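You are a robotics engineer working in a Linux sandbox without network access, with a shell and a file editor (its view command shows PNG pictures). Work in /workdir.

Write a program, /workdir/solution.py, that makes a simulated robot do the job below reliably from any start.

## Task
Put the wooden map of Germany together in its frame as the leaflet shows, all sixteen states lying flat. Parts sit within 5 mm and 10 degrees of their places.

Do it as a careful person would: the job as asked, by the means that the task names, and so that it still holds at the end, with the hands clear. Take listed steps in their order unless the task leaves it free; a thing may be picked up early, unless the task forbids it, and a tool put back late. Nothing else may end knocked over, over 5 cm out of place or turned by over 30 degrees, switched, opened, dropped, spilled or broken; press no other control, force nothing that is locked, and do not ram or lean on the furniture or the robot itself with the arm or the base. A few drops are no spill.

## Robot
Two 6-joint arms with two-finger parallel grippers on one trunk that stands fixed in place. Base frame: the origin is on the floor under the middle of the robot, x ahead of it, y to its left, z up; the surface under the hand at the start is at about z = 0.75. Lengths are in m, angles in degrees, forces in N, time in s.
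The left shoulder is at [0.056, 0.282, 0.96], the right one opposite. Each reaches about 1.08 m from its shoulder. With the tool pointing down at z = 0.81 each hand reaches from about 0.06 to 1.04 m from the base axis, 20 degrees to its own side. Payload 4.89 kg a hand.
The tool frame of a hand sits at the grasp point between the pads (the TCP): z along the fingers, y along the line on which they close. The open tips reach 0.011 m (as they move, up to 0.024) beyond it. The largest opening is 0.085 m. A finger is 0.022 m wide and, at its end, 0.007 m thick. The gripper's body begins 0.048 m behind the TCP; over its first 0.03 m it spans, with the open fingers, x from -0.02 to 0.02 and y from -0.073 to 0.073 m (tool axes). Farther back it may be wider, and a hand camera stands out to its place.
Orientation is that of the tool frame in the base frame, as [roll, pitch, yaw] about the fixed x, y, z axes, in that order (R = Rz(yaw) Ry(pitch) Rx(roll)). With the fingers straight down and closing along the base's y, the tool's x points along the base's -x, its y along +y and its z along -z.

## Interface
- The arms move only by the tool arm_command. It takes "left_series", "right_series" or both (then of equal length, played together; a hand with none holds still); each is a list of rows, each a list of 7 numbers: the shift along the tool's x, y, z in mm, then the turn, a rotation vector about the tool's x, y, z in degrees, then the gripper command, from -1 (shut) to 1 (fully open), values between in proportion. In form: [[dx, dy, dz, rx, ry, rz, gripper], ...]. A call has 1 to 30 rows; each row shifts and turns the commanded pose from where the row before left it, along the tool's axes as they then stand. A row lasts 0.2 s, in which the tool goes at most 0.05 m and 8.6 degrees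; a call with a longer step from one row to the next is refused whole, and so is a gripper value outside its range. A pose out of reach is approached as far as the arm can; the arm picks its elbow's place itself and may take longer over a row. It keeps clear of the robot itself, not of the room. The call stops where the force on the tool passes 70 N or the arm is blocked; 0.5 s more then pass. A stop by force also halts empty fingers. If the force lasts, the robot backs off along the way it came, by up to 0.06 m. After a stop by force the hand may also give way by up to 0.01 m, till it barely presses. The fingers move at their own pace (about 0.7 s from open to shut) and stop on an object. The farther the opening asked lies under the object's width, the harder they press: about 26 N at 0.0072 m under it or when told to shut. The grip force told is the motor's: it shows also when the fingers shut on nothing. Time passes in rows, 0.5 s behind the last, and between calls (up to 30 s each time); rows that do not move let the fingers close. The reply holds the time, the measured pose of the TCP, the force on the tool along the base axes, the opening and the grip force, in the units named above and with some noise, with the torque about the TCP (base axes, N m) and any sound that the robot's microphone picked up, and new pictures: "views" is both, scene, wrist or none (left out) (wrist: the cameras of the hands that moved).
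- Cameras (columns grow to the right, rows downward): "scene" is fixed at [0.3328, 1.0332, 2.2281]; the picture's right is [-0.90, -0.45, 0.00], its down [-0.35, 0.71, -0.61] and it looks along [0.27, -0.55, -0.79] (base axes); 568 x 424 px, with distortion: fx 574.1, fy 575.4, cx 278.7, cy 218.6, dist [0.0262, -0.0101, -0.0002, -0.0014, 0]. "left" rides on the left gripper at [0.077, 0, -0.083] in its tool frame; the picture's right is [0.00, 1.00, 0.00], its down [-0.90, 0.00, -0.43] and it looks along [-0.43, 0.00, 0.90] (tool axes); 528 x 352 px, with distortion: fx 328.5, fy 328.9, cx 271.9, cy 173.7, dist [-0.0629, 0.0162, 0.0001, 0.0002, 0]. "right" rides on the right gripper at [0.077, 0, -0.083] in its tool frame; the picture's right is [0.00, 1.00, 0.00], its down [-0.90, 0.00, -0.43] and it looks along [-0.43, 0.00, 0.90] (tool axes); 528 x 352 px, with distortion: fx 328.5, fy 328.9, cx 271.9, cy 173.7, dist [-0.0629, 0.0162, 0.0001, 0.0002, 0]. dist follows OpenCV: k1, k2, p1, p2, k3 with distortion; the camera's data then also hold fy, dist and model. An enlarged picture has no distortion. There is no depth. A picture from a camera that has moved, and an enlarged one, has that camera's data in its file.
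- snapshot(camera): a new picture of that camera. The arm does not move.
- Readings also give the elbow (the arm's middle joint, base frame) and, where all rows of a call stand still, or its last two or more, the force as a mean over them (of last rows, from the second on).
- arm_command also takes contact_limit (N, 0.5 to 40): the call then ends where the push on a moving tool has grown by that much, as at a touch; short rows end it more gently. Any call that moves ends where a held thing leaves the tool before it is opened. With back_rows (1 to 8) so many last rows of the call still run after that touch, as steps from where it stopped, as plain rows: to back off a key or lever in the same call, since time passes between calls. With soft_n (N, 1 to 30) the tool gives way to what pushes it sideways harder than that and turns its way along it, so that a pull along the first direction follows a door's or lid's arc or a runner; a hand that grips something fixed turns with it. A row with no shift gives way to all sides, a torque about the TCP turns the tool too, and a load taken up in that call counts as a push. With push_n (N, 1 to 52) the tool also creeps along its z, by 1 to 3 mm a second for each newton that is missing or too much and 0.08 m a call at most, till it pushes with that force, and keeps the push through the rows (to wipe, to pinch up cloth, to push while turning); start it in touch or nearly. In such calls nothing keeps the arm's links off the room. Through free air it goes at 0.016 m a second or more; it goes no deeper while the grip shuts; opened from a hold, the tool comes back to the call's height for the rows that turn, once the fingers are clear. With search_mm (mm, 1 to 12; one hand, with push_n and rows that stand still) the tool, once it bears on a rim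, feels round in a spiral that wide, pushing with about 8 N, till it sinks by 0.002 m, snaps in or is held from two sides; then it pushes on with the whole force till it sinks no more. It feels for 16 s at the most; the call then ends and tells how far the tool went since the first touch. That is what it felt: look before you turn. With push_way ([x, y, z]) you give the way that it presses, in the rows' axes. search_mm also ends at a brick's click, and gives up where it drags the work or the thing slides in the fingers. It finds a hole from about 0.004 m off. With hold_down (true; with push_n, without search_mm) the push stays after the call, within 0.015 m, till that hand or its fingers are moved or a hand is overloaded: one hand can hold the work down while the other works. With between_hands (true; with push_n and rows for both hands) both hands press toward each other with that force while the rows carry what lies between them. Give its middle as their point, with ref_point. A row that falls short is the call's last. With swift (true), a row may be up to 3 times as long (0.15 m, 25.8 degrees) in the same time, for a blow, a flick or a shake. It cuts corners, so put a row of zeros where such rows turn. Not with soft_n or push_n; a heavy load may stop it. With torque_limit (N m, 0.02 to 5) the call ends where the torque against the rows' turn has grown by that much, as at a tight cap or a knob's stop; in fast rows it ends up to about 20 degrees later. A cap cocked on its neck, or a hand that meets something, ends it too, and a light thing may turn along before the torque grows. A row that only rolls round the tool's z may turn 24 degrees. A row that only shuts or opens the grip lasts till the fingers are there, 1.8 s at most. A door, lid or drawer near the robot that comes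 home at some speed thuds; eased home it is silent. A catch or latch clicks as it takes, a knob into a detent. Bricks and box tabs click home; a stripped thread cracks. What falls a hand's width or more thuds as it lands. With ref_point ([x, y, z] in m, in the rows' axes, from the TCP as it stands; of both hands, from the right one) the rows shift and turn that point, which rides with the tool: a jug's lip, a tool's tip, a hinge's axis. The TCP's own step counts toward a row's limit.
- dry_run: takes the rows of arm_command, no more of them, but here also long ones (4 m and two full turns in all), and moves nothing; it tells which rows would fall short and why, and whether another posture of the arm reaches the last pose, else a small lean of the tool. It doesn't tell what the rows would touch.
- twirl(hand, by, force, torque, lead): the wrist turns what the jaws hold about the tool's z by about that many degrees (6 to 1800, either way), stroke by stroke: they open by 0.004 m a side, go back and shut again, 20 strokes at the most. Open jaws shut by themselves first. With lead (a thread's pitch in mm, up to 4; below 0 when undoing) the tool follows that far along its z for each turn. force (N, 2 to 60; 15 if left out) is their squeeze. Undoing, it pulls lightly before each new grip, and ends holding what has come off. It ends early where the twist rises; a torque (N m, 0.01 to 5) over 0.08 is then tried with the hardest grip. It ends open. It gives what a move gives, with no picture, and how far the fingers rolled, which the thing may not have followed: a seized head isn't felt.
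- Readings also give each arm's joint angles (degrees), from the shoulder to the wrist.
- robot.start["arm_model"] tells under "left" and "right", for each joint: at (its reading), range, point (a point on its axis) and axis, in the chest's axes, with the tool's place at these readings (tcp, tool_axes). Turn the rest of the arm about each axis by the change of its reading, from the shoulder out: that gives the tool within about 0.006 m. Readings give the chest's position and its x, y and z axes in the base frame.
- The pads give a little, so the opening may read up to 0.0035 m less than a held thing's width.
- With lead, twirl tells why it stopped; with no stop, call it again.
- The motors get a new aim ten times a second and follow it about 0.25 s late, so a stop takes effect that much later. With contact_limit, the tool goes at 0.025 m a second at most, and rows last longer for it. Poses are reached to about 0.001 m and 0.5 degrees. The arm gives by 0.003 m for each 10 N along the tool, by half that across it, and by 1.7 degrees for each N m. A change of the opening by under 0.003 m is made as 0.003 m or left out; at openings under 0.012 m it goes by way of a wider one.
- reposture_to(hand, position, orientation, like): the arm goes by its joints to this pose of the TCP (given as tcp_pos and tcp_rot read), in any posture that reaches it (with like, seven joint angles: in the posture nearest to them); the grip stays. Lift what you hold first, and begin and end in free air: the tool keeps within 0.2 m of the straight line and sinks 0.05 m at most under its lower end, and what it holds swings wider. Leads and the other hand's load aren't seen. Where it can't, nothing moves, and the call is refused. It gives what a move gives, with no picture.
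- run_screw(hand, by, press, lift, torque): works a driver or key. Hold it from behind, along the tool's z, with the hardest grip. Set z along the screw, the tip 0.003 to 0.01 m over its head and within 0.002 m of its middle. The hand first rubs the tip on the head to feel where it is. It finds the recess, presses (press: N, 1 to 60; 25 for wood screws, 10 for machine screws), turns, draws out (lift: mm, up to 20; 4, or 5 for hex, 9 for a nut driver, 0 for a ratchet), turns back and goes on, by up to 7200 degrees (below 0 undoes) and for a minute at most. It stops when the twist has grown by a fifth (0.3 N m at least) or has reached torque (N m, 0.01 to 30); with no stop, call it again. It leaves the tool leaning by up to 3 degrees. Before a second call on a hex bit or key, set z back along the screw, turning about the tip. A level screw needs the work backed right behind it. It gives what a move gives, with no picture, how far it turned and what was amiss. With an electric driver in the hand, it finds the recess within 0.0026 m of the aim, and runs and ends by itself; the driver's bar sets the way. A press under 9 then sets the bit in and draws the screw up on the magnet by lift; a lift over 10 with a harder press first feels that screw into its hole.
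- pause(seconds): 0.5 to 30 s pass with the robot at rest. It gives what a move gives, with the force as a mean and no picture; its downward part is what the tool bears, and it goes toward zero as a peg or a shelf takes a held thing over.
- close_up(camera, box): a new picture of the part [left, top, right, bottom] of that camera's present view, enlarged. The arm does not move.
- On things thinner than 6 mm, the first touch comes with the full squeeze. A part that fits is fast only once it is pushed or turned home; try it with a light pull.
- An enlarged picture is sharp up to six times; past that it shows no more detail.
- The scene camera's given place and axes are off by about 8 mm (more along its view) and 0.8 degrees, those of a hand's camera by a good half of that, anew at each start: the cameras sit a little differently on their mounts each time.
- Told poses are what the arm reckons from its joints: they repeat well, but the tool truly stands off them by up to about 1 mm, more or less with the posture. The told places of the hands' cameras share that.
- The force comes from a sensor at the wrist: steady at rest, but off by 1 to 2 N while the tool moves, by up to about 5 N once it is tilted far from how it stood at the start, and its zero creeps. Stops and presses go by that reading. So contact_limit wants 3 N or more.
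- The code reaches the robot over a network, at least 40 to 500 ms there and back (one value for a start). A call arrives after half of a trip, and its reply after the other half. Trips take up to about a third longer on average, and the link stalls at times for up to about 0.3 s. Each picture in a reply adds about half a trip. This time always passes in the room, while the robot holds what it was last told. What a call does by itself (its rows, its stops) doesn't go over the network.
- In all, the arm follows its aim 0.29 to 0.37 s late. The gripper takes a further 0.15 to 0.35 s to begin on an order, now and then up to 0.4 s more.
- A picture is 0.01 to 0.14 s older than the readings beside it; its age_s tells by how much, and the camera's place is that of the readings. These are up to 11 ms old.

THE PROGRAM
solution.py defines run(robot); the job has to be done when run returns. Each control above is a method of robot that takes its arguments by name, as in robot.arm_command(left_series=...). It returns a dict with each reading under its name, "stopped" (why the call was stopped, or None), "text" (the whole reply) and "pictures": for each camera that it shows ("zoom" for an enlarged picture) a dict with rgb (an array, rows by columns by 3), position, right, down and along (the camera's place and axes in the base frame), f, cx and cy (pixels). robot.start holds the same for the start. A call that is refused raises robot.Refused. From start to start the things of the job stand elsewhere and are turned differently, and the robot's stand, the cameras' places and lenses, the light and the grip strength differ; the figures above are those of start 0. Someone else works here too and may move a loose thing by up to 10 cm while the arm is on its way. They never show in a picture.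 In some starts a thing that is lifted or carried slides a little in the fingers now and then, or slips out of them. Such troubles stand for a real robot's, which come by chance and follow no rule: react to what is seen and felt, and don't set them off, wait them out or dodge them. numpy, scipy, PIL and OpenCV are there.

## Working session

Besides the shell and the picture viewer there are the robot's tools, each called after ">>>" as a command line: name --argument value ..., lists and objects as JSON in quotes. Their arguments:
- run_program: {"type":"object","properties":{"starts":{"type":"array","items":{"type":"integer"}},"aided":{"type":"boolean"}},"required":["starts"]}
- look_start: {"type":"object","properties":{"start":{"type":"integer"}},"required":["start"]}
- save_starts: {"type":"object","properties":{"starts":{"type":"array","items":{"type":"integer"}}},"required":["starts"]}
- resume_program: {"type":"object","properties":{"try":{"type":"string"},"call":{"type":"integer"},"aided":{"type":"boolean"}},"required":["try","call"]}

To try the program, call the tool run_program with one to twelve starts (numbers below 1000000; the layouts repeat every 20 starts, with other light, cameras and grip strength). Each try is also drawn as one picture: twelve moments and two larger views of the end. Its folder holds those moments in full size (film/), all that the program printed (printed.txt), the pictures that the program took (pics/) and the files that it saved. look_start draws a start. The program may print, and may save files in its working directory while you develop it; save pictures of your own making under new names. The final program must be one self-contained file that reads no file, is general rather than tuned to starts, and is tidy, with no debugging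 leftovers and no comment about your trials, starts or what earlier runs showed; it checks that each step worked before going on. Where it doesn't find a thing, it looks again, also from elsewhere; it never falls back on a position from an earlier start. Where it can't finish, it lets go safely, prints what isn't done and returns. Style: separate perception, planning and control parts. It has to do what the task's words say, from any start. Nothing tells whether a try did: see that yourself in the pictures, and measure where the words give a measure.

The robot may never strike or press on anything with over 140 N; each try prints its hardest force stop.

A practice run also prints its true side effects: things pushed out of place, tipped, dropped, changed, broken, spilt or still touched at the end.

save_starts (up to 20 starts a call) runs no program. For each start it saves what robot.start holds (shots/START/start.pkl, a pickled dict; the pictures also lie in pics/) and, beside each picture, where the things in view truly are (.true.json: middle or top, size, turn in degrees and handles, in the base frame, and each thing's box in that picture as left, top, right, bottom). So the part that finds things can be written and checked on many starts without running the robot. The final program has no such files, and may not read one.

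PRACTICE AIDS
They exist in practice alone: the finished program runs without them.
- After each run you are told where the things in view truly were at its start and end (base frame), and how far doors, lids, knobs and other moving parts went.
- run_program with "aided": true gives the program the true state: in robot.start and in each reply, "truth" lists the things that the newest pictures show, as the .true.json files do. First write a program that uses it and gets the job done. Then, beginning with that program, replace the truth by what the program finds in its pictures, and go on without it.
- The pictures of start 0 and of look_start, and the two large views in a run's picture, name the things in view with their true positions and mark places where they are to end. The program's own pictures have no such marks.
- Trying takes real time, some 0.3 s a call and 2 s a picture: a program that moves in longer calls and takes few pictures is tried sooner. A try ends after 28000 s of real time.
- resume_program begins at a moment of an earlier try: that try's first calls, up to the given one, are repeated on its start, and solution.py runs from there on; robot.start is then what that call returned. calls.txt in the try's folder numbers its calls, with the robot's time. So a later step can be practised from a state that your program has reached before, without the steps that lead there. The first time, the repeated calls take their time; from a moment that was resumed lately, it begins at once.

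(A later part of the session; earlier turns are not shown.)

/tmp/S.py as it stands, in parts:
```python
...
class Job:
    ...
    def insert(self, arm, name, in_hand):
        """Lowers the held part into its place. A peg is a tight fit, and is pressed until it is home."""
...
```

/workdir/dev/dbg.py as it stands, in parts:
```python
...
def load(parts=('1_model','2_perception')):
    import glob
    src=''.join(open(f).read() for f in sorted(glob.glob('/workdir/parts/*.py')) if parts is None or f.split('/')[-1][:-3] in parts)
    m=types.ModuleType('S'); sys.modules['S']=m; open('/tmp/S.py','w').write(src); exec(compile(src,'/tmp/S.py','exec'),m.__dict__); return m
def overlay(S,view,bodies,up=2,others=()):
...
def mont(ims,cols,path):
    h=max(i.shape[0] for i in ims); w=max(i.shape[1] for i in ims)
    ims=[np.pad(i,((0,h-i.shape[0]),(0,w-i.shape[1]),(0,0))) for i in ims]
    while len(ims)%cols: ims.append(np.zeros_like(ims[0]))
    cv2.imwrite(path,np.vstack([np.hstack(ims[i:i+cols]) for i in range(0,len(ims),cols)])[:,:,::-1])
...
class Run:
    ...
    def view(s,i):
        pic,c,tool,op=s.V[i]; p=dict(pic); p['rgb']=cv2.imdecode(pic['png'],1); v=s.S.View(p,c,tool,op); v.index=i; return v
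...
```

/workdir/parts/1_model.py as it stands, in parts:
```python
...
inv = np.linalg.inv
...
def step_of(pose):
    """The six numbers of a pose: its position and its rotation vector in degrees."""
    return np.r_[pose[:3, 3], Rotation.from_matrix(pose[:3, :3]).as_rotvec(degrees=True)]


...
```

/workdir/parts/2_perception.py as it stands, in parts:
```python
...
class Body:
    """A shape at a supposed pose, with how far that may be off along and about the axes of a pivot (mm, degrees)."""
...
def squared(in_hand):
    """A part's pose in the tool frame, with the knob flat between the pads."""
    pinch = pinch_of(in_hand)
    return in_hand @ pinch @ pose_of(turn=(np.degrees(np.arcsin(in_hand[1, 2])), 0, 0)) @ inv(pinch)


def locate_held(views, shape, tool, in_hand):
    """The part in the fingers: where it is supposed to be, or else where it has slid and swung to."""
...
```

```bash
cd /workdir && cat parts/5_job.py
```

```text
# ======================================================================================================
# The job
# ======================================================================================================

HOVER_HEIGHT = 10.0      # of a part's underside over its place, for the last look
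PLUGGED_HEIGHT = 5.3     # a peg lower than this sticks in its hole, and would lift its state if pulled
PRESS_FORCES = (12, 24, 38)
CREDIBLE = 0.7
FRAME_SLACK = (3, 3, 3, 0.6, 0.6, 0.6)
SEATED_SLACK = (0.3, 0.3, 0.05, 0.05, 0.05, 0.3)

# Where the cameras are turned to in search of loose parts, in map coordinates, for the right hand.
SURVEY_SPOTS = ((290, -60), (290, 110), (470, 60), (290, 260), (470, -90), (470, 220), (120, -220))


class FrameLost(Interrupted):
    """The frame is not where it was last seen."""


class Job:
    """Knows where things are, and takes the parts into the frame one by one."""

    def __init__(self, robot):
        self.left, self.right = self.arms = Arm(robot, "left"), Arm(robot, "right")
        self.frame = None
        self.loose = {}      # the poses of the parts that have been found and are not yet in the frame
        self.seated = {}     # the poses, in map coordinates, of the parts that are
        self.vacated = []    # shapes and poses of the places that parts have been taken from

    # ---- Moving about ----

    def park(self, arm):
        outward = np.sign(arm.reach.base[1])
        spot = shifted(downward(0), arm.reach.base + (420, 60 * outward, 0))
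        if norm((arm.aim - spot)[:3, 3]) > 20:
            arm.travel(spot, self.frame)

    def use(self, arm):
        self.park(self.right if arm is self.left else self.left)
        arm.set_jaws(APPROACH_OPENING)

    def nearest_arm(self, point):
        return min(self.arms, key=lambda arm: norm(arm.reach.base - point))

    def turn_to(self, arm, target, distance, heading=0.0, tilt=0.0):
        self.use(arm)
        arm.travel(viewpoint(arm.reach, arm.camera_in_tool, target, distance, heading, tilt), self.frame)

    def look_at(self, arm, target, distance, heading=0.0, tilt=0.0):
        self.turn_to(arm, target, distance, heading, tilt)
        return arm.look()

    # ---- Finding things ----

    def seek_frame(self, arm):
        for x, y in ((690, 0), (690, 150), (690, -150), (540, 0), (820, 0)):
            frame = find_frame(self.look_at(arm, (x, y, TABLE_HEIGHT), 430, tilt=12), self.seated)
            if frame:
                self.frame = frame.pose
                return
        raise Interrupted("the frame is not to be seen")

    def calibrate_camera(self, arm):
        """Looks at the empty frame from several sides, to learn how the camera sits on the hand."""
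        sightings = []
        for heading, tilt, distance in ((0, -15, 300), (70, 10, 290), (0, 20, 230), (-70, 10, 290)) * 2:
            view = self.look_at(arm, transform(self.frame, (0, -20, 0)), distance, heading, tilt)
            frame = find_frame(view)
            if frame and sightings and norm((frame.pose - self.frame)[:2, 3]) > 25:
                sightings = []
            if frame:
                self.frame = frame.pose
                sightings.append((view.told_pose, inv(view.pose) @ frame.pose))
            else:
                self.seek_frame(arm)
            if len(sightings) == 4:
                arm.correction, self.frame = calibrate(sightings, self.frame)
                return
        raise Interrupted("the frame is not seen well enough to calibrate the cameras")

    def unclaimed(self, places, on_frame):
        """Which places are free of the parts that are known."""
        points = at_height(places, TABLE_HEIGHT)
        free = np.ones(len(places), bool)
        if not on_frame:
            free &= (np.abs(transform(inv(self.frame), points)[:, :2]) > np.array(FRAME_SIZE[:2]) / 2).any(axis=1)
        for knob in self.knobs():
            free &= norm(places - knob[:2], axis=1) > 1.7 * KNOB_RADIUS
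        return free

    def knobs(self, but=None):
        poses = {**self.loose, **{name: self.frame @ pose for name, pose in self.seated.items()}}
        return np.array([transform(pose, (0, 0, PART_HEIGHT - 3)) for name, pose in poses.items() if name != but])

    def is_possible(self, pose):
        """Whether a part can lie there. An empty place in the frame looks like its part, sunk into the floor."""
        x, y, z = transform(inv(self.frame), pose[:3, 3])
        return abs(x) > FRAME_SIZE[0] / 2 or abs(y) > FRAME_SIZE[1] / 2 or z > -RECESS_DEPTH - 3

    def recognise(self, arm, view, names, on_frame=False):
        """Notes which of the named parts lie in the view; small or doubtful ones get an enlarged look."""
        for surface in (TABLE_HEIGHT + 3, TABLE_HEIGHT + 11)[:1 + on_frame]:
            search = Search(view, surface)
            for name in sorted(set(names) - set(self.loose), key=lambda name: -PARTS[name].radius):
                shape = PARTS[name]
                for body, belief in find_part(search, shape, lambda places: self.unclaimed(places, on_frame)):
                    if belief < 0.85 or shape.is_small or on_frame:
                        body, belief = self.examine(arm, shape, body.pose)
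                    if belief > CREDIBLE and self.is_possible(body.pose):
                        self.loose[name] = body.pose
                        break

    def examine(self, arm, shape, pose):
        """A lying part as an enlarged picture shows it, and how credible it is there."""
        view = arm.look(transform(pose, (0, 0, 10)), shape.radius + 14)
        body = locate_lying(view, shape, pose)
        return body, credibility(view, body)

    def survey(self, arm, names, spots):
        for x, y in spots:
            if all(name in self.loose for name in names):
                break
            x = -x if arm is self.left else x
            view = self.look_at(arm, transform(self.frame, (x, y, -FRAME_SIZE[2])), 290)
            self.recognise(arm, view, names)

    def seek_near(self, name, point):
        """Looks for a part round a point, from more than one side."""
        for offset, heading in (((0, 0), 0), ((60, 50), 30), ((-60, -50), -30), ((60, -50), -30), ((-60, 50), 30)):
            if name not in self.loose:
                target = np.r_[point[:2] + offset, TABLE_HEIGHT]
                arm = self.nearest_arm(target)
                self.recognise(arm, self.look_at(arm, target, 270, heading, 8), [name], on_frame=True)

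    def seek(self, name):
        """Looks for a part on the frame, then all over the table."""
        for y in (-70, 70):
            if name not in self.loose:
                target = transform(self.frame, (0, y, 0))
                arm = self.nearest_arm(target)
                self.recognise(arm, self.look_at(arm, target, 280, tilt=8), [name], on_frame=True)
        for spot, arm in product(SURVEY_SPOTS, self.arms):
            self.survey(arm, [name], [spot])

    def views_of(self, arm, shape, pose):
        """The hand's whole view, and for a small part an enlarged one as well."""
        return [arm.look()] + ([arm.look(transform(pose, (0, 0, 5)), 32)] if shape.is_small else [])

    def register(self, views, *parts):
        """Brings the poses of the frame and of the parts in it up to date; more parts may be in the views."""
        frame = Body(FRAME, self.frame, FRAME_SLACK)
        others = {name: Body(PARTS[name], pose, SEATED_SLACK, parent=frame, sunk=True)
                  for name, pose in self.seated.items()}
        bodies = [frame, *others.values()]
        fit(views, bodies, reaches=(4, 2.5, 1.5, 0.8, 0.5, 0.4), others=parts)
        if sum(body.support * body.seen for body in bodies) < 0.5 * sum(body.seen for body in bodies):
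            raise FrameLost("the frame is not where it was")
        self.frame = frame.pose
        self.seated.update({name: other.local for name, other in others.items() if other.agrees()})
        return bodies

    # ---- Checking the work ----

    def check(self, arm, name):
        """Notes a part as seated if the hand's camera shows it lying flat in its place."""
        shape = PARTS[name]
        self.seated.pop(name, None)
        views = self.views_of(arm, shape, self.frame @ shape.home)
        others = self.register(views, Body(shape, self.frame @ shape.home, np.ones(6)))
        slack = (1.5, 1.5, 1.5, 1.5, 1.5, 3) if shape.is_small else (2, 2, 2, 3, 3, 2)
        body = fit_part(views, Body(shape, self.frame @ shape.home, slack, sunk=True), span=3, others=others)
        off = inv(self.frame @ shape.home) @ body.pose
        yaw = 0.0 if shape.is_peg else yaw_of(off)
        unevenness = np.abs(transform(off, at_height(shape.outline, 0))[:, 2]).max()
        if body.agrees() and norm(off[:2, 3]) < 3.5 and abs(yaw) < 7 and unevenness < 3:
            self.loose.pop(name, None)
            self.seated[name] = shape.home @ flat_pose(*off[:2, 3], 0, yaw)
            return
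        if body.agrees(support=0.7) and self.is_possible(body.pose):
            self.loose[name] = body.pose
        raise Interrupted("it does not lie flat in its place")

    def recheck(self, name):
        """Looks closely at a part's place, from a second side if need be; tells whether the part lies there."""
        for heading in (0, 70):
            target = transform(self.frame @ PARTS[name].home, (0, 0, PLATE_THICKNESS))
            arm = self.nearest_arm(target)
            self.turn_to(arm, target, 175, heading * -np.sign(arm.reach.base[1]))
            try:
                self.check(arm, name)
                return True
            except FrameLost:
                self.seek_frame(arm)
            except Interrupted:
                pass
        return False

    def inspect(self):
        """Looks the map over, and strikes off the parts that no longer lie in their places."""
        doubtful = set(self.seated)
        for y in (-70, 70):
            target = transform(self.frame, (0, y, 0))
            arm = self.nearest_arm(target)
            try:
                bodies = self.register([self.look_at(arm, target, 230, tilt=8)])
            except FrameLost:
                self.seek_frame(arm)
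                continue
            doubtful -= {body.shape.name for body in bodies
                         if body.agrees(support=0.8, seen=len(body.shape.points) / 2) and not body.shape.is_small}
        for name in [name for name in PARTS if name in doubtful]:
            self.recheck(name)

    # ---- Handling a part ----

    def choose(self, name, tried_headings):
        """The hand and transfer for a part, and whether that goes to its place or only to a stopover."""
        shape = PARTS[name]

        def best_to(places, tilts):
            options = [(arm, plan_transfer(arm.reach, arm.gripping_view, shape, self.loose[name], places, tilts,
                                           self.knobs(but=name), self.frame, tried_headings)) for arm in self.arms]
            return min((option for option in options if option[1]), key=lambda option: option[1].cost, default=None)

        yaws = range(0, 360, 30) if shape.is_peg else [0]
        direct = best_to([self.frame @ shape.home @ flat_pose(yaw=yaw) for yaw in yaws], TILTS)
        if direct:
            return *direct, True
        clearings = [(PARTS[state], self.frame @ PARTS[state].home) for state in STATES if state not in self.seated]
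        places = stopovers(shape, clearings + self.vacated, transform(self.frame, (0, -90, 0)))
        indirect = best_to(places, TILTS + STEEP_TILTS)
        if indirect:
            return *indirect, False
        raise Interrupted("no hand can take it")

    def take(self, arm, name, grasp):
        """Closes the fingers on a part's knob; tells its pose in the tool frame."""
        self.use(arm)
        arm.travel(raised(self.loose[name] @ grasp, LOOK_HEIGHT), self.frame)
        body, belief = self.examine(arm, PARTS[name], self.loose.pop(name))
        if belief < 0.6:
            raise Interrupted("it is not where it was")
        goal = body.pose @ grasp
        arm.follow([raised(goal, 20)], stride=12, rest=0)
        arm.sink(20, stride=3)
        if (arm.pose - goal)[2, 3] > 5:
            raise Interrupted("the fingers met something")
        arm.set_jaws(0)
        if not arm.holds_knob:
            raise Interrupted("the fingers missed the knob")
        in_hand = squared(inv(arm.pose) @ body.pose)
        return shifted(in_hand, (0, -transform(in_hand, (0, 0, PINCH_HEIGHT))[1], 0))

    def carry(self, arm, shape, in_hand, place):
        height = TABLE_HEIGHT + CARRY_HEIGHT
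        arm.rise(height - lowest_of(shape, arm.pose @ in_hand))
        arm.travel(raised(place, height - lowest_of(shape, place)) @ inv(in_hand), self.frame)

    def sight(self, arm, name, in_hand):
        """Measures the held part against the frame; tells its pose in the tool frame and its place."""
        if not arm.holds_knob:
            raise Interrupted("it has slipped out")
        shape = PARTS[name]
        views = self.views_of(arm, shape, arm.pose @ in_hand)
        body = locate_held(views, shape, arm.pose, in_hand)
        if not body.agrees(support=0.55):
            raise Interrupted("it is not seen in the fingers")
        self.register(views, body)
        yaw = yaw_of(inv(self.frame) @ body.pose) if shape.is_peg else 0.0
        return inv(arm.pose) @ body.pose, self.frame @ fitting_place(shape, self.seated, yaw)

    def insert(self, arm, name, in_hand):
        """Lowers the held part into its place. A peg is a tight fit, and is pressed until it is home."""
        def left_to_go():
            return (arm.pose @ in_hand - place)[2, 3]

        is_peg = PARTS[name].is_peg
        in_hand, place = self.sight(arm, name, in_hand)
        for _ in range(4):
            heights = max(HOVER_HEIGHT, left_to_go() - 8), HOVER_HEIGHT
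            arm.move([raised(place, height) @ inv(in_hand) for height in heights], stride=8)
            in_hand, place = self.sight(arm, name, in_hand)
            arm.align(raised(place, HOVER_HEIGHT) @ inv(in_hand), in_hand[:3, 3])
            arm.sink(left_to_go() + 3, stride=1.0)
            for force in PRESS_FORCES:
                if is_peg and arm.holds_knob and 0.7 < left_to_go() < PLATE_THICKNESS + 1.5:
                    arm.press(force)
            if left_to_go() < (PLUGGED_HEIGHT if is_peg else 2.5):
                return
        raise Interrupted("it does not go in")

    def let_go(self, arm):
        arm.set_jaws(RELEASE_OPENING)
        arm.rise(LOOK_HEIGHT)

    def set_down(self, arm):
        """Leaves whatever the hand holds on what lies beneath it, and takes the hand clear."""
        if arm.holds_knob:
            arm.sink(arm.pose[2, 3] - TABLE_HEIGHT - FINGER_TIP, stride=2)
        if arm.jaws == 0 or arm.pose[2, 3] < TABLE_HEIGHT + FINGER_TIP + CARRY_HEIGHT:
            self.let_go(arm)

    def move_part(self, name, tried_headings):
        """One try at bringing a part to its place, or to a stopover on the way there."""
        shape, origin = PARTS[name], self.loose[name]
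        off = inv(self.frame @ shape.home) @ origin
        is_plugged = shape.is_peg and norm(off[:2, 3]) < 3 and off[2, 3] < PLUGGED_HEIGHT
        arm, transfer, direct = self.choose(name, tried_headings)
        tried_headings.append(heading_of(origin @ transfer.grasp))
        try:
            in_hand = self.take(arm, name, transfer.grasp)
            if is_plugged:
                arm.press(PRESS_FORCES[-1])
            else:
                self.vacated.append((shape, origin))
                self.carry(arm, shape, in_hand, transfer.place)
                if not direct:
                    self.set_down(arm)
                    self.loose[name] = transfer.place
                    return
                self.insert(arm, name, in_hand)
            self.let_go(arm)
            self.check(arm, name)
        except Interrupted as trouble:
            print(f"{name}: {trouble}")
            last_seen = transform(arm.pose, (0, 0, FINGER_TIP))
            if arm.holds_knob:
                with suppress(Interrupted):
                    self.carry(arm, shape, inv(transfer.grasp), origin)
            if arm.holds_knob:
                last_seen = transform(arm.pose, (0, 0, FINGER_TIP))
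            self.set_down(arm)
            if isinstance(trouble, FrameLost):
                self.seek_frame(arm)
            self.seek_near(name, last_seen)

    def put_in(self, name):
        tried_headings = []
        for _ in range(6):
            if name not in self.seated and name not in self.loose:
                self.seek(name)
            if name not in self.loose:
                return
            is_near = norm((inv(self.frame @ PARTS[name].home) @ self.loose[name])[:2, 3]) < 4
            if not (is_near and self.recheck(name)):
                self.move_part(name, tried_headings)

    def run(self):
        self.seek_frame(self.left)
        for arm in self.arms:
            self.calibrate_camera(arm)
            self.survey(arm, PARTS, SURVEY_SPOTS[:2])
        for spot, arm in product(SURVEY_SPOTS[2:], (self.right, self.left)):
            self.survey(arm, PARTS, [spot])
        for _ in range(3):
            for step in LEAFLET_STEPS:
                for name in step * 2:
                    with self.attempt(name):
                        self.put_in(name)
            with self.attempt("The map"):
                self.inspect()
            if len(self.seated) == len(PARTS):
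                break

    @contextmanager
    def attempt(self, subject):
        """Lets the job go on, with empty hands, after a step that could not be finished."""
        try:
            yield
        except Interrupted as trouble:
            print(f"{subject}: {trouble}")
            for arm in self.arms:
                with suppress(Interrupted):
                    self.set_down(arm)


def run(robot):
    job = Job(robot)
    with job.attempt("Stopped"):
        job.run()
    for arm in job.arms:
        with job.attempt("Parking"):
            job.park(arm)
    missing = [name for name in PARTS if name not in job.seated]
    print(f"Not in the frame: {', '.join(missing)}" if missing else "All sixteen states lie in the frame.")
```

```bash
cd /workdir && cat dev/hook.py dev/dbg.py; cat t18.py; cat mkexp.py; cat sh.py; cat ins.py; cat t16.py
```

```text
# ---- development logging ----
import pickle as _pk, time as _tm
_LOG = []
_OUT = open("dev.txt", "w")
def _p(*a):
    print(*a, file=_OUT, flush=True)
def _r(x, n=2):
    return np.round(x, n).tolist()
_T = [0.0, ""]
_read = Arm.read
def _read2(self, reply):
    _read(self, reply); _T[0] = reply["time"]; _T[1] = reply["text"] if "text" in reply else ""
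Arm.read = _read2
_vinit = View.__init__
_VIEWS = []
_look = Arm.look
def _look2(self, point=None, radius=0.0):
    box = {}
    def init(v, picture, correction, tool, opening):
        _vinit(v, picture, correction, tool, opening)
        v.index = len(_VIEWS)
        pic = {k: x for k, x in picture.items() if k != "rgb"}
        pic["png"] = cv2.imencode(".png", picture["rgb"])[1]
        _VIEWS.append((pic, correction, tool, opening))
    View.__init__ = init
    try:
        return _look(self, point, radius)
    finally:
        View.__init__ = _vinit
Arm.look = _look2
_JOB = [None]
def _note(ctx, views, bodies, extra=None):
    job = _JOB[0]
    _LOG.append(dict(ctx=ctx, t=_T[0], views=[v.index for v in views], extra=extra, frame=job.frame, seated=dict(job.seated), loose=dict(job.loose),
                     bodies=[dict(name=b.shape.name, supposed=b.supposed, before=b.supposed, local=b.local, pose=b.pose, slack=b.slack, child=b.parent is not None,
                                  held=b.held, sunk=b.sunk, seen=b.seen, support=b.support, swell=b.swell) for b in bodies]))
    return f"  [{len(_LOG)-1}] {ctx} v{views[0].index}"
def _wrapf(name, show):
    inner = globals()[name]
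    def outer(*a, **k):
        r = inner(*a, **k); _p(show(a, k, r)); return r
    globals()[name] = outer
def _b(b):
    return f" {b.shape.name[:10]} sup {b.support:.2f}/{b.seen}"
def _off(b):
    return f" off {_r(step_of(inv(_JOB[0].frame @ b.shape.home) @ b.pose), 1)}"
_wrapf("locate_lying", lambda a, k, b: _note("lying", [a[0]], [b], a[2]) + _b(b) + f" cred {credibility(a[0], b):.2f} at {_r(b.pose[:3, 3], 1)} {yaw_of(b.pose):.1f} lean {lean_of(b.pose):.1f} moved {_r((b.pose - a[2])[:3, 3], 1)}")
def _held(a, k, b):
    new = inv(a[2]) @ b.pose
    return _note("held", a[0], [b], (a[2], a[3])) + _b(b) + f" slid {_r((new - a[3])[:3, 3])} {_r(step_of(new @ inv(a[3]))[3:], 1)}" + _off(b)
_wrapf("locate_held", _held)
_fit_part = fit_part
def fit_part(views, body, span=0.0, others=()):
    r = _fit_part(views, body, span, others)
    if body.sunk:
        _p(_note("check", views, [*others, body]) + _b(body) + _off(body))
    return r
def _wrap(cls, name, show=None):
    if not hasattr(cls, name): return
    inner = getattr(cls, name)
    def outer(self, *a, **k):
        if cls is Job: _JOB[0] = self
        before = self.frame if cls is Job else self.pose
        try:
            result = inner(self, *a, **k)
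        except Interrupted as e:
            "changed by as much" in str(e) or _p(f"  !! {name}: {str(e)[:150]} t={_T[0]}" + (f" at {_r(self.pose[:3, 3], 0)} op {self.opening:.1f}" if cls is Arm else "")); raise
        if show: _p(show(self, a, result, before))
        return result
    setattr(cls, name, outer)
_wrap(Job, "register", lambda s, a, r, b: "   " + _note("register", a[0], r) + f" frame {r[0].support:.2f}/{r[0].seen} {_r(step_of(inv(b) @ s.frame), 1)} nb " + " ".join(f"{o.support:.1f}" for o in r[1:] if o.seen > 25))
_wrap(Job, "calibrate_camera", lambda s, a, r, b: f"calib {a[0].side} {_r(step_of(a[0].correction))} frame {_r(step_of(s.frame))}")
_wrap(Job, "recognise", lambda s, a, r, b: f"recognise {a[0].side} v{a[1].index} missing {[n[:8] for n in a[2] if n not in s.loose]} t={_T[0]}")
_wrap(Job, "choose", lambda s, a, r, b: f"== {a[0]} {r[0].side} cost {r[1].cost:.1f} tilt {np.degrees(np.arcsin(r[1].grasp[2, 0])):.0f} heading {heading_of(s.loose[a[0]] @ r[1].grasp):.0f}->{heading_of(r[1].place @ r[1].grasp):.0f} direct {r[2]} t={_T[0]} cpu={_tm.process_time():.0f}")
for _n in ("take", "carry", "sight", "insert", "check", "seek_frame"): _wrap(Job, _n)
_wrap(Arm, "follow"); _wrap(Arm, "move")
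_wrap(Job, "inspect", lambda s, a, r, b: f"inspected t={_T[0]}")
_wrap(Arm, "align", lambda s, a, r, b: f"      align miss {_r(transform(s.pose, a[1]) - transform(a[0], a[1]))} rot {_r(step_of(s.pose @ inv(a[0]))[3:], 1)} aim {_r((s.aim - s.pose)[:3, 3], 1)}")
_wrap(Arm, "sink", lambda s, a, r, b: f"      sink {a[0]:.1f} went {_r((s.pose - b)[:3, 3])} left {a[0] + (s.pose - b)[2, 3]:.1f} F {_r(s.force, 1)} op {s.opening:.1f}")
_run = run
def run(robot):
    began = _tm.time()
    try:
        _run(robot)
    finally:
        _pk.dump((_VIEWS, _LOG), open("log.pkl", "wb"))
        print(f"robot time {_T[0]:.0f}, real {_tm.time() - began:.0f}, cpu {_tm.process_time():.0f}, pictures {len(_VIEWS)}")
import numpy as np,cv2,pickle,json,types,sys
def load(parts=('1_model','2_perception')):
    import glob
    src=''.join(open(f).read() for f in sorted(glob.glob('/workdir/parts/*.py')) if parts is None or f.split('/')[-1][:-3] in parts)
    m=types.ModuleType('S'); sys.modules['S']=m; open('/tmp/S.py','w').write(src); exec(compile(src,'/tmp/S.py','exec'),m.__dict__); return m
def overlay(S,view,bodies,up=2,others=()):
    o=cv2.resize(view.rgb.clip(0,255).astype('u1'),None,fx=up,fy=up,interpolation=cv2.INTER_CUBIC)
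    cs,_=cv2.findContours(view.fingers,cv2.RETR_LIST,cv2.CHAIN_APPROX_SIMPLE); cv2.drawContours(o,[c*up for c in cs],-1,(255,0,255),1)
    cover=S.Cover(view,[*bodies,*others])
    for b in bodies:
        m=S.EdgeMatch(view,b,cover,0.4); px=view.project(S.transform(b.pose,m.points)); ok=m.on_edge()
        for p,k in zip(px,ok):
            x,y=np.round((p+0.5)*up-0.5).astype(int); o[y:y+1+(not k),x:x+1+(not k)]=(0,255,0) if k else (255,0,0)
    return o
def mont(ims,cols,path):
    h=max(i.shape[0] for i in ims); w=max(i.shape[1] for i in ims)
    ims=[np.pad(i,((0,h-i.shape[0]),(0,w-i.shape[1]),(0,0))) for i in ims]
    while len(ims)%cols: ims.append(np.zeros_like(ims[0]))
    cv2.imwrite(path,np.vstack([np.hstack(ims[i:i+cols]) for i in range(0,len(ims),cols)])[:,:,::-1])
TN={'Bavaria':'bavaria piece','Lower Saxony':'lower saxony piece','North Rhine-Westphalia':'north rhine-westphalia piece','Baden-Wuerttemberg':'baden-wuerttemberg piece','Brandenburg':'brandenburg piece','Mecklenburg':'mecklenburg piece','Saxony-Anhalt':'saxony-anhalt piece','Hesse':'hesse piece','Rhineland-Palatinate':'rhineland-palatinate piece','Saxony':'saxony piece','Thuringia':'thuringia piece','Schleswig-Holstein':'schleswig-holstein piece','Saarland':'saarland piece','Hamburg':'hamburg peg','Bremen':'bremen peg'}
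def true_pose(S,name,t):
    sh=S.PARTS[name]; c=(sh.outline.max(0)+sh.outline.min(0))/2
    return S.flat_pose(t['centre'][0]*1000,t['centre'][1]*1000,t['foot_top_z'][0]*1000,t['yaw'])@S.flat_pose(-c[0],-c[1])
def start_view(S,s,side):
    d=pickle.load(open(f'/workdir/shots/{s}/start.pkl','rb')); p=dict(d['pictures'][side])
    K=np.array([[p['f'],0,p['cx']],[0,p['fy'],p['cy']],[0,0,1]]); K2=K.copy(); K2[1,1]=p['f']
    p['rgb']=cv2.undistort(p['rgb'],K,np.array(p['dist']),None,K2)
    tool=S.pose_of(np.array(d[side+'_tcp_pos'])*1000); tool[:3,:3]=S.Rotation.from_euler('xyz',d[side+'_tcp_rot'],degrees=True).as_matrix()
    v=S.View(p,np.eye(4),tool,85); v.fingers|=S.widened((p['rgb'].max(2)<30).astype('u1')*(np.arange(352)[:,None]>215).astype('u1'),1)*0
    T={}
    for c in('scene','left','right'):
        for t in json.load(open(f'/workdir/shots/{s}/pics/000_{c}.true.json'))['things']: T[t['name']]=t
    return v,T
class Run:
    def __init__(s,S,path):
        import glob
        path=sorted(glob.glob(f'/workdir/runs/{path}*'))[0]
        s.S=S; s.V,s.L=pickle.load(open(path+'/log.pkl','rb'))
    def view(s,i):
        pic,c,tool,op=s.V[i]; p=dict(pic); p['rgb']=cv2.imdecode(pic['png'],1); v=s.S.View(p,c,tool,op); v.index=i; return v
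    def entry(s,k,key='before'):
        S=s.S; e=s.L[k]; bodies=[]
        for b in e['bodies']:
            x=S.Body(S.FRAME if b['name']=='frame' else S.PARTS[b['name']],b['supposed'],b['slack'],parent=bodies[0] if b['child'] else None,held=b['held'],sunk=b['sunk'])
            x.local=b[key]
            if key=='local': x.swell=b['swell']
            bodies.append(x)
        return [s.view(i) for i in e['views']],bodies,e
def label(im,t):
    cv2.putText(im,t,(4,18),0,0.6,(255,255,0),1,cv2.LINE_AA); return im
import sys,time; sys.path.insert(0,'dev')
from dbg import *
S=load(None); r=lambda x,n=1: np.round(x,n).tolist()
R=Run(S,'012_start211')
for k in (82,84,86,94,96):
    e=R.L[k]; vs=[R.view(i) for i in e['views']]; tool,ih=e['extra']
    if k in(82,94): ih0=ih
    b=S.locate_held(vs,S.PARTS['Thuringia'],tool,ih0); new=S.inv(tool)@b.pose
    print(k,round(b.support,2),b.seen,r((new-ih0)[:3,3]),r(S.step_of(new@S.inv(ih0))[3:]),'roll',r(np.degrees(np.arcsin(S.squared(S.inv(tool)@e['bodies'][0]['pose'])[1,2])),2))
R=Run(S,'012_start205'); ims=[]
for k in range(43,55):
    e=R.L[k]; v=R.view(e['views'][0]); t=time.time()
    b=S.locate_tilted(v,'Schleswig-Holstein',e['bodies'][0]['pose'])
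    print(k,round(S.credibility(v,b),2),round(b.support,2),b.seen,r(b.pose[:3,3]),r(b.pose[:3,2],2),r(S.yaw_of(b.pose)),round(time.time()-t,1)); ims.append(overlay(S,v,[b],1))
mont(ims,4,'v/a.png')
# builds an experimental solution.py that begins from a logged state
import sys,pickle,glob,numpy as np
run,k,body=sys.argv[1],int(sys.argv[2]),sys.argv[3]
V,L=pickle.load(open(glob.glob(f'runs/{run}*')[0]+'/log.pkl','rb'))
corr={}
for pic,c,tool,op in V:
    if not np.allclose(c,np.eye(4)): corr[round(float(c[0,3]),6)]=c
cs=list(corr.values())
e=L[k]
def A(x): return 'np.array('+repr(np.asarray(x).tolist())+')'
def D(d): return '{'+','.join(f'{n!r}:{A(p)}' for n,p in d.items())+'}'
st=open(glob.glob(f'runs/{run}*')[0]+'/dev.txt').read()
d=pickle.load(open('shots/0/start.pkl','rb'))
src=''.join(open(f).read() for f in sorted(glob.glob('parts/*.py')))
lens={s:None for s in('left','right')}
src+=f'''
_CORR=[{A(cs[0])},{A(cs[1])}]
_FRAME={A(e["frame"])}
_SEATED={D(e["seated"])}
_LOOSE={D(e["loose"])}
_BODY={A(e["bodies"][-1]["pose"])}
_TOOL={A(V[e["views"][0]][2])}
def make_job(robot):
    st=dict(robot.start); st["pictures"]={{s:robot.snapshot(camera=s)["pictures"][s] for s in ("left","right")}}
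    class R:
        start=st
        def __getattr__(self,n): return getattr(robot,n)
    job=Job(R())
    for a,c in zip(job.arms,_CORR): a.correction=c; a.jaws=0 if a.opening<15 else round(a.opening)
    job.frame=_FRAME; job.seated=dict(_SEATED); job.loose=dict(_LOOSE)
    return job
'''+open(body).read()+open('dev/hook.py').read()
open('solution.py','w').write(src)
import sys; sys.path.insert(0,'dev')
from dbg import *
# sh.py run cols up entries...   (vN = raw view)
S=load(None); R=Run(S,sys.argv[1]); ims=[]; up=int(sys.argv[3])
for a in sys.argv[4:]:
    if a[0]=='v': ims.append(label(cv2.resize(R.view(int(a[1:])).rgb.astype('u1'),None,fx=up,fy=up,interpolation=cv2.INTER_CUBIC),a)); continue
    vs,bs,e=R.entry(int(a),'local')
    for v in vs: ims.append(label(overlay(S,v,bs,up),f"[{a}] {e['ctx']} v{v.index} {bs[-1].shape.name}"))
mont(ims,int(sys.argv[2]),'v/a.png')
import sys,re,glob
for f in sorted(glob.glob(f'runs/{sys.argv[1]}*/dev.txt')):
    print(f); name=''; al=None
    L=open(f).read().split('\n'); out=[]
    for l in L:
        if l.startswith('=='): name=l[3:11]; tilt=re.search(r'tilt (-?\d+)',l).group(1); out.append(f"\n {name:8} t{tilt:>2}"); al=None; ck=0
        if 'align miss' in l:
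            al=1; rot=eval(re.search(r'rot (\[.*?\])',l).group(1)); m=eval(re.search(r'miss (\[.*?\])',l).group(1)); out.append(f" | m{(m[0]**2+m[1]**2)**.5:.1f} r{(rot[0]**2+rot[1]**2)**.5:.1f}")
        elif 'sink' in l and al==1:
            al=2; left=float(re.search(r'left (-?[\d.]+)',l).group(1))-3; out.append(f" LEFT {left:.1f}")
        elif 'sink' in l and al==2:
            left+=eval(re.search(r'went (\[.*?\])',l).group(1))[2]; out.append(f" > {left:.1f}")
        elif '] check' in l:
            ck+=1; out.append((' => ' if ck==1 else '\n   recheck '+l.split()[3])+l.split('sup')[1].replace(', ',','))
        elif '!!' in l: out.append(' !!'+l.strip()[2:50])
    t=''.join(out)
    if len(sys.argv)>2: t='\n'.join(x for x in t.split('\n') if re.search(sys.argv[2],x))
    print(t)
import sys; sys.path.insert(0,'dev')
from dbg import *
S=load(None); R=Run(S,sys.argv[1]); ims=[]
for k in map(int,sys.argv[2:]):
    vs,bs,e=R.entry(k,'local'); vs2,bs2,e2=R.entry(k+1,'local')
    ims.append(label(cv2.resize(vs[-1].rgb.astype('u1'),None,fx=2,fy=2,interpolation=cv2.INTER_CUBIC),f"v{vs[-1].index}"))
    ims.append(overlay(S,vs[-1],bs2+bs,2))
mont(ims,2,'v/a.png')
```

```bash
cd /workdir && grep -n -A40 "== Thuringia" runs/012_start211/dev.txt | cut -c1-220 | head -60; python3 t16.py 012_start211 82 84 86
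```

```text
135:== Thuringia right cost 2.0 tilt -0 heading 44->-78 direct True t=497.4 cpu=16
136-  [81] lying v67 Thuringia sup 1.00/118 cred 1.00 at [804.3, -330.6, 754.0] 34.3 lean 0.3 moved [-0.6, 0.0, 1.0]
137-      sink 20.0 went [0.4, 0.6, -20.0] left 0.0 F [-1.0, -0.3, 0.7] op 26.1
138-  [82] held v68 Thuringia sup 0.86/71 slid [1.07, -0.1, 0.77] [-4.0, -0.4, -1.7] off [0.1, 0.1, 36.8, 4.2, 0.1, 1.7]
139-     [83] register v68 frame 1.00/16 [1.0, -0.1, -0.0, -0.0, -0.1, 0.0] nb 1.0 1.0 1.0 0.9 1.0 0.8 1.0 1.0 1.0 1.0
140-  [84] held v69 Thuringia sup 0.89/73 slid [-0.09, 0.52, 0.13] [-1.3, -0.3, -0.1] off [0.8, 0.7, 10.9, 1.8, -0.1, 0.2]
141-     [85] register v69 frame 0.00/0 [0.2, 0.1, -0.1, 0.0, -0.1, 0.0] nb 1.0 0.8 0.9 1.0 1.0 1.0 1.0 1.0
142-      align miss [-0.02, -0.11, 1.22] rot [-0.0, -0.6, -0.0] aim [-0.9, 1.5, -1.3]
143-      sink 14.2 went [-0.1, 0.5, -0.5] left 13.7 F [-1.3, -0.8, 2.5] op 11.7
144-  [86] held v70 Thuringia sup 0.89/72 slid [0.02, 0.23, -0.06] [-1.5, -0.0, 0.3] off [1.3, 0.7, 10.6, 1.8, 0.3, -0.1]
145-     [87] register v70 frame 0.00/0 [0.1, -0.3, -0.0, -0.0, 0.0, -0.0] nb 1.0 1.0 1.0 1.0 1.0 1.0 1.0
146-      align miss [0.02, 0.07, 1.58] rot [-0.3, -0.0, -0.2] aim [-0.8, 0.5, -1.6]
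147-      sink 14.6 went [-0.1, 0.1, 0.1] left 14.7 F [-0.4, -0.4, 2.5] op 11.7
148-  [88] held v71 Thuringia sup 0.89/73 slid [-0.0, 0.28, -0.11] [-0.6, -0.1, -0.0] off [0.9, 0.8, 11.4, 0.6, -0.2, -0.0]
149-     [89] register v71 frame 1.00/2 [-0.2, -0.0, 0.1, -0.0, 0.1, -0.1] nb 1.0 1.0 0.8 1.0 1.0 1.0 1.0
150-      align miss [0.18, -0.09, 1.85] rot [-0.6, 0.1, 0.0] aim [-0.7, 0.4, -1.8]
151-      sink 14.9 went [-0.4, 0.1, -0.2] left 14.7 F [-0.4, -0.7, 1.7] op 11.7
152-  [90] held v72 Thuringia sup 0.90/73 slid [0.21, 0.06, -0.04] [-0.3, 0.0, -0.1] off [0.2, 0.2, 11.6, 0.4, 0.2, -0.0]
153-     [91] register v72 frame 1.00/1 [-0.2, 0.1, 0.1, -0.0, 0.0, -0.0] nb 1.0 0.9 0.8 1.0 1.0 1.0 1.0
154-      align miss [0.24, 0.06, 2.1] rot [0.5, 0.8, 0.1] aim [-1.1, -0.1, -2.0]
155-      sink 15.1 went [-0.2, -0.3, -0.2] left 14.9 F [-0.5, -0.5, 1.7] op 11.7
156-  !! insert: it does not go in t=572.8
157-      sink 55.8 went [-0.1, 1.2, -38.3] left 17.5 F [-0.5, -0.4, 0.6] op 11.7
158-  [92] lying v74 Thuringia sup 0.94/125 cred 0.94 at [804.8, -330.7, 754.0] 34.7 lean 0.2 moved [-0.5, 0.0, 1.1]
159-recognise right v73 missing [] t=595.2
160:== Thuringia right cost 2.3 tilt -0 heading 115->-8 direct True t=595.2 cpu=18
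161-  [93] lying v75 Thuringia sup 1.00/124 cred 1.00 at [804.5, -330.9, 754.3] 34.6 lean 0.1 moved [-0.3, -0.2, 0.3]
162-      sink 20.0 went [-0.4, 0.1, -20.2] left -0.2 F [-1.0, -0.1, 0.4] op 26.5
163-  [94] held v76 Thuringia sup 0.82/65 slid [-0.33, -0.17, 0.01] [0.0, 0.6, 0.1] off [0.2, -0.7, 38.3, -0.6, 0.2, 0.3]
164-     [95] register v76 frame 0.99/93 [-0.2, 0.0, 0.2, 0.0, -0.1, -0.0] nb 1.0 0.9 0.7 1.0 1.0 0.9 1.0 1.0
165-  [96] held v77 Thuringia sup 0.98/66 slid [0.07, 0.01, 0.21] [-0.2, -0.2, -0.1] off [0.4, -0.9, 9.7, 0.1, 0.2, -0.1]
166-     [97] register v77 frame 0.96/54 [-0.0, -0.0, -0.3, 0.1, 0.0, -0.0] nb 1.0 1.0 1.0 0.9 0.9
167-      align miss [0.12, -0.11, 0.13] rot [-0.7, 0.7, 0.1] aim [0.3, 0.1, -0.1]
168-      sink 13.1 went [-0.1, 0.2, -3.1] left 10.0 F [-0.7, 0.3, 0.4] op 11.7
169-  [98] held v78 Thuringia sup 0.97/66 slid [-0.42, 0.08, -0.04] [0.0, -1.4, 0.2] off [0.5, -0.6, 10.1, 1.4, -0.2, -0.3]
170-     [99] register v78 frame 0.94/54 [-0.0, 0.0, -0.0, 0.0, 0.0, 0.0] nb 1.0 1.0 1.0 1.0 1.0
171-      align miss [-0.22, 0.07, -0.02] rot [-0.0, 0.2, -0.1] aim [0.1, -0.1, 0.0]
172-      sink 13.0 went [0.1, 0.4, -3.0] left 10.0 F [-0.7, -0.3, 0.8] op 11.7
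173-  [100] held v79 Thuringia sup 0.95/65 slid [-0.13, -0.04, -0.07] [0.0, -0.1, 0.2] off [-0.2, -0.2, 9.9, -0.1, -0.1, -0.4]
174-     [101] register v79 frame 0.93/54 [0.0, -0.0, 0.2, 0.0, -0.0, 0.0] nb 1.0 1.0 1.0 1.0 1.0 1.0
175-      align miss [0.01, -0.05, -0.31] rot [-0.7, -0.2, 0.2] aim [0.4, 0.6, 0.3]
176-      sink 12.7 went [0.3, 0.4, -3.6] left 9.1 F [-1.0, -0.3, 0.2] op 11.7
177-  [102] held v80 Thuringia sup 0.96/70 slid [0.39, -0.04, 0.26] [-0.1, -0.0, 0.1] off [0.1, -0.8, 10.5, -0.1, -0.1, -0.0]
178-     [103] register v80 frame 0.95/55 [0.1, -0.3, 0.0, 0.0, -0.0, -0.0] nb 1.0 1.0 1.0 1.0 1.0 0.9
179-      align miss [0.14, 0.01, 0.73] rot [-0.3, -0.9, 0.1] aim [0.4, -0.2, -0.7]
180-      sink 13.7 went [-0.2, -0.1, -10.6] left 3.1 F [-0.3, -0.4, 0.6] op 11.7
181-     [104] register v81 frame 0.97/109 [-0.0, 0.2, -0.0, -0.0, -0.1, -0.0] nb 1.0 1.0 0.7 0.8 1.0 1.0 1.0 0.9 0.9 1.0
182-  [105] check v81 Thuringia sup 1.00/119 off [0.2, 0.1, -0.2, -0.2, 0.1, -0.4]
183-== Saxony right cost 1.3 tilt -0 heading 11->21 direct True t=661.7 cpu=19
184-  [106] lying v82 Saxony sup 0.99/156 cred 0.99 at [669.9, -431.6, 753.7] -98.9 lean 0.2 moved [-0.3, 0.2, 0.8]
185-      sink 20.0 went [0.3, -0.2, -19.9] left 0.1 F [-0.7, -0.1, 0.8] op 26.5
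186-  [107] held v83 Saxony sup 1.00/102 slid [0.12, -0.1, -0.0] [-0.0, 0.2, 0.1] off [0.1, -0.2, 37.7, -0.0, 0.1, -0.0]
187-     [108] register v83 frame 0.95/96 [0.2, -0.2, 0.4, -0.1, 0.0, 0.1] nb 1.0 1.0 0.9 1.0 1.0 0.6 1.0 1.0
188-  [109] held v84 Saxony sup 1.00/101 slid [-0.19, -0.09, -0.51] [0.1, -0.1, 0.1] off [0.8, -0.4, 10.0, 0.2, 0.0, 0.3]
189-     [110] register v84 frame 1.00/77 [-0.1, 0.1, 0.0, 0.0, -0.1, 0.0] nb 1.0 1.0 0.9 1.0 1.0
190-      align miss [0.02, -0.07, 0.09] rot [0.4, -0.8, 0.1] aim [0.2, -0.6, -0.1]
191-      sink 13.1 went [0.4, 0.1, -10.4] left 2.7 F [-0.6, 0.1, 1.5] op 12.1
192-     [111] register v85 frame 1.00/83 [0.0, -0.1, -0.2, 0.0, -0.0, -0.0] nb 1.0 1.0 0.9 0.9 1.0 0.9 1.0 1.0 0.8 0.9 1.0
193-  [112] check v85 Saxony sup 0.95/151 off [0.6, 0.1, -1.0, -0.3, -0.8, -0.0]
194-== Berlin left cost 3.1 tilt -6 heading -0->2 direct True t=700.4 cpu=20
```

View /workdir/v/a.png

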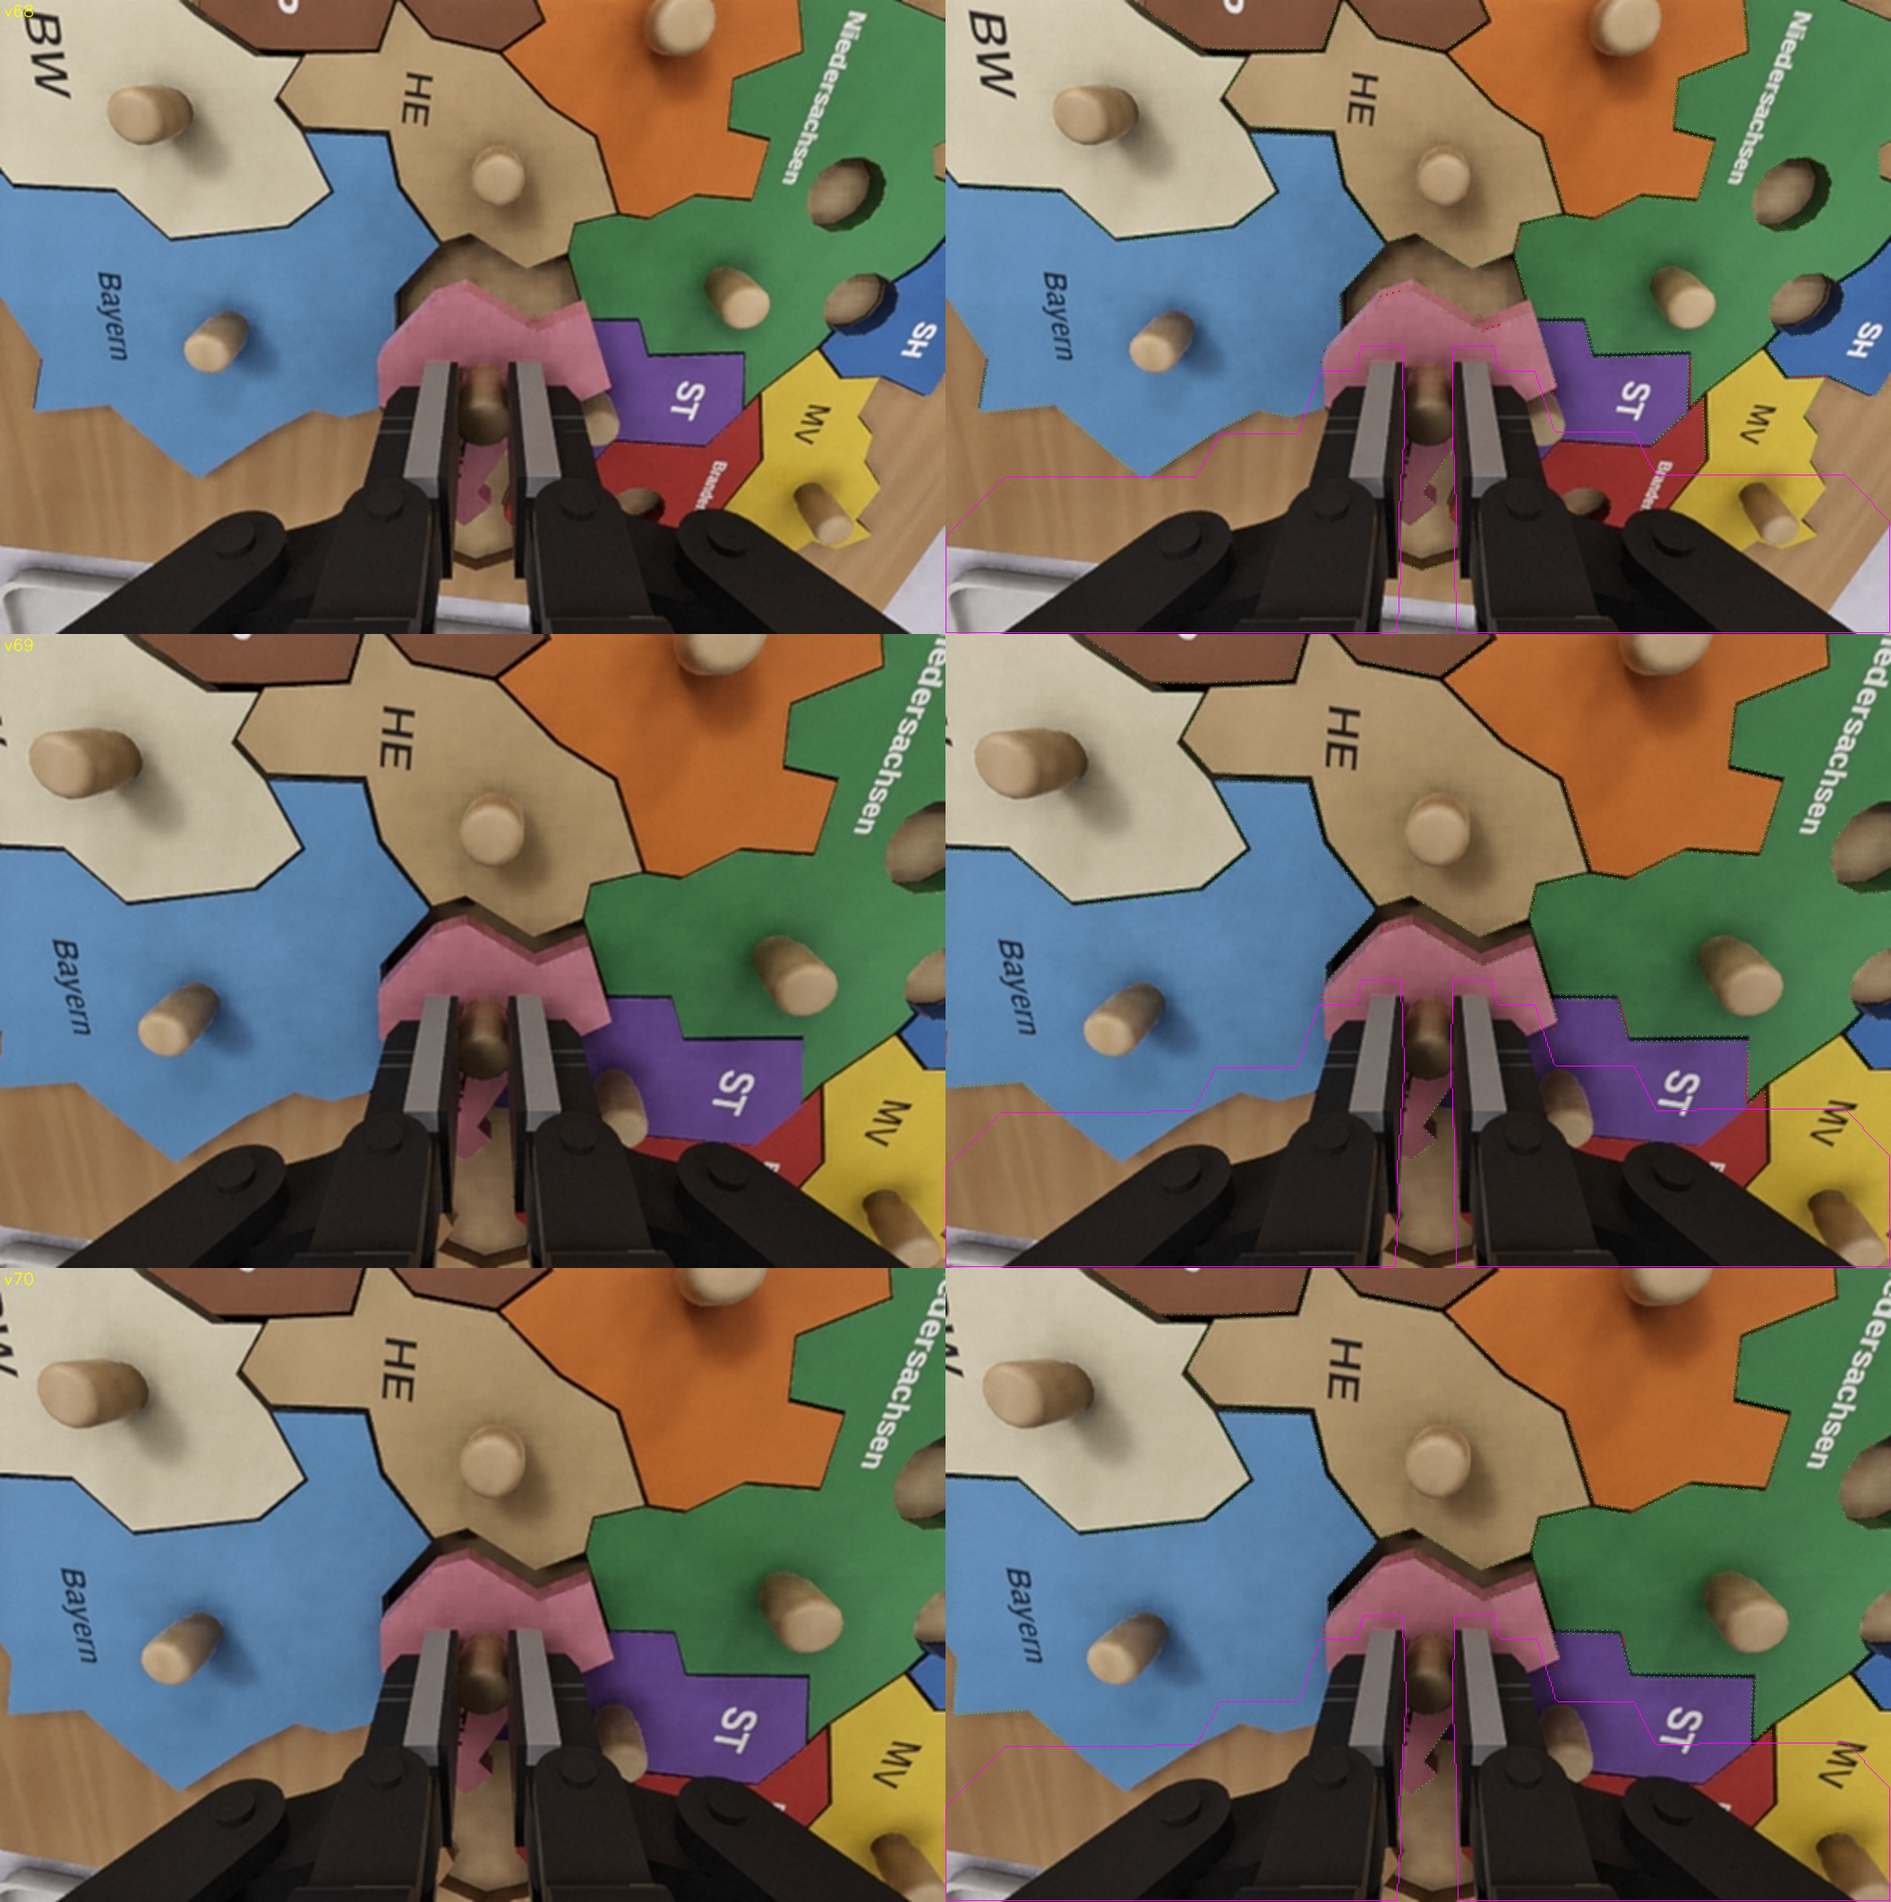

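```bash
cd /workdir && cat > t19.py <<'EOF'
import sys,time; sys.path.insert(0,'dev')
from dbg import *
S=load(None); r=lambda x,n=1: np.round(x,n).tolist()
R=Run(S,'012_start211'); ims=[]
for k in (82,84,94,96):
    e=R.L[k]; vs=[R.view(i) for i in e['views']]; tool,ih=e['extra']
    if k in(82,94): ih0=ih
    sh=getattr(S,'HELD',S.PARTS)['Thuringia']
    b0=S.Body(sh,tool@S.squared(ih0),np.ones(6),held=True)
    b=S.locate_held(vs,sh,tool,ih0); new=S.inv(tool)@b.pose
    print(k,round(b.support,2),b.seen,r((new-ih0)[:3,3]),r(S.step_of(new@S.inv(ih0))[3:]))
    for x in (b0,b):
        o=overlay(S,vs[0],[x],6); ims.append(cv2.dilate(o,None,iterations=0)[130*6:300*6,185*6:365*6])
mont(ims,2,'v/a.png')
im=cv2.imread('v/a.png'); cv2.imwrite('v/a.png',im[:2040])
EOF
python3 t19.py
```

```text
82 0.86 73 [-1.1, -0.0, 6.2] [0.4, -8.7, -1.1]
84 0.89 70 [0.1, 0.0, 1.5] [0.3, -0.2, -1.3]
94 0.85 65 [-0.3, -0.2, -0.1] [-0.1, 0.6, 0.0]
96 0.97 66 [-0.3, -0.2, 0.2] [-0.1, 0.3, -0.0]
```

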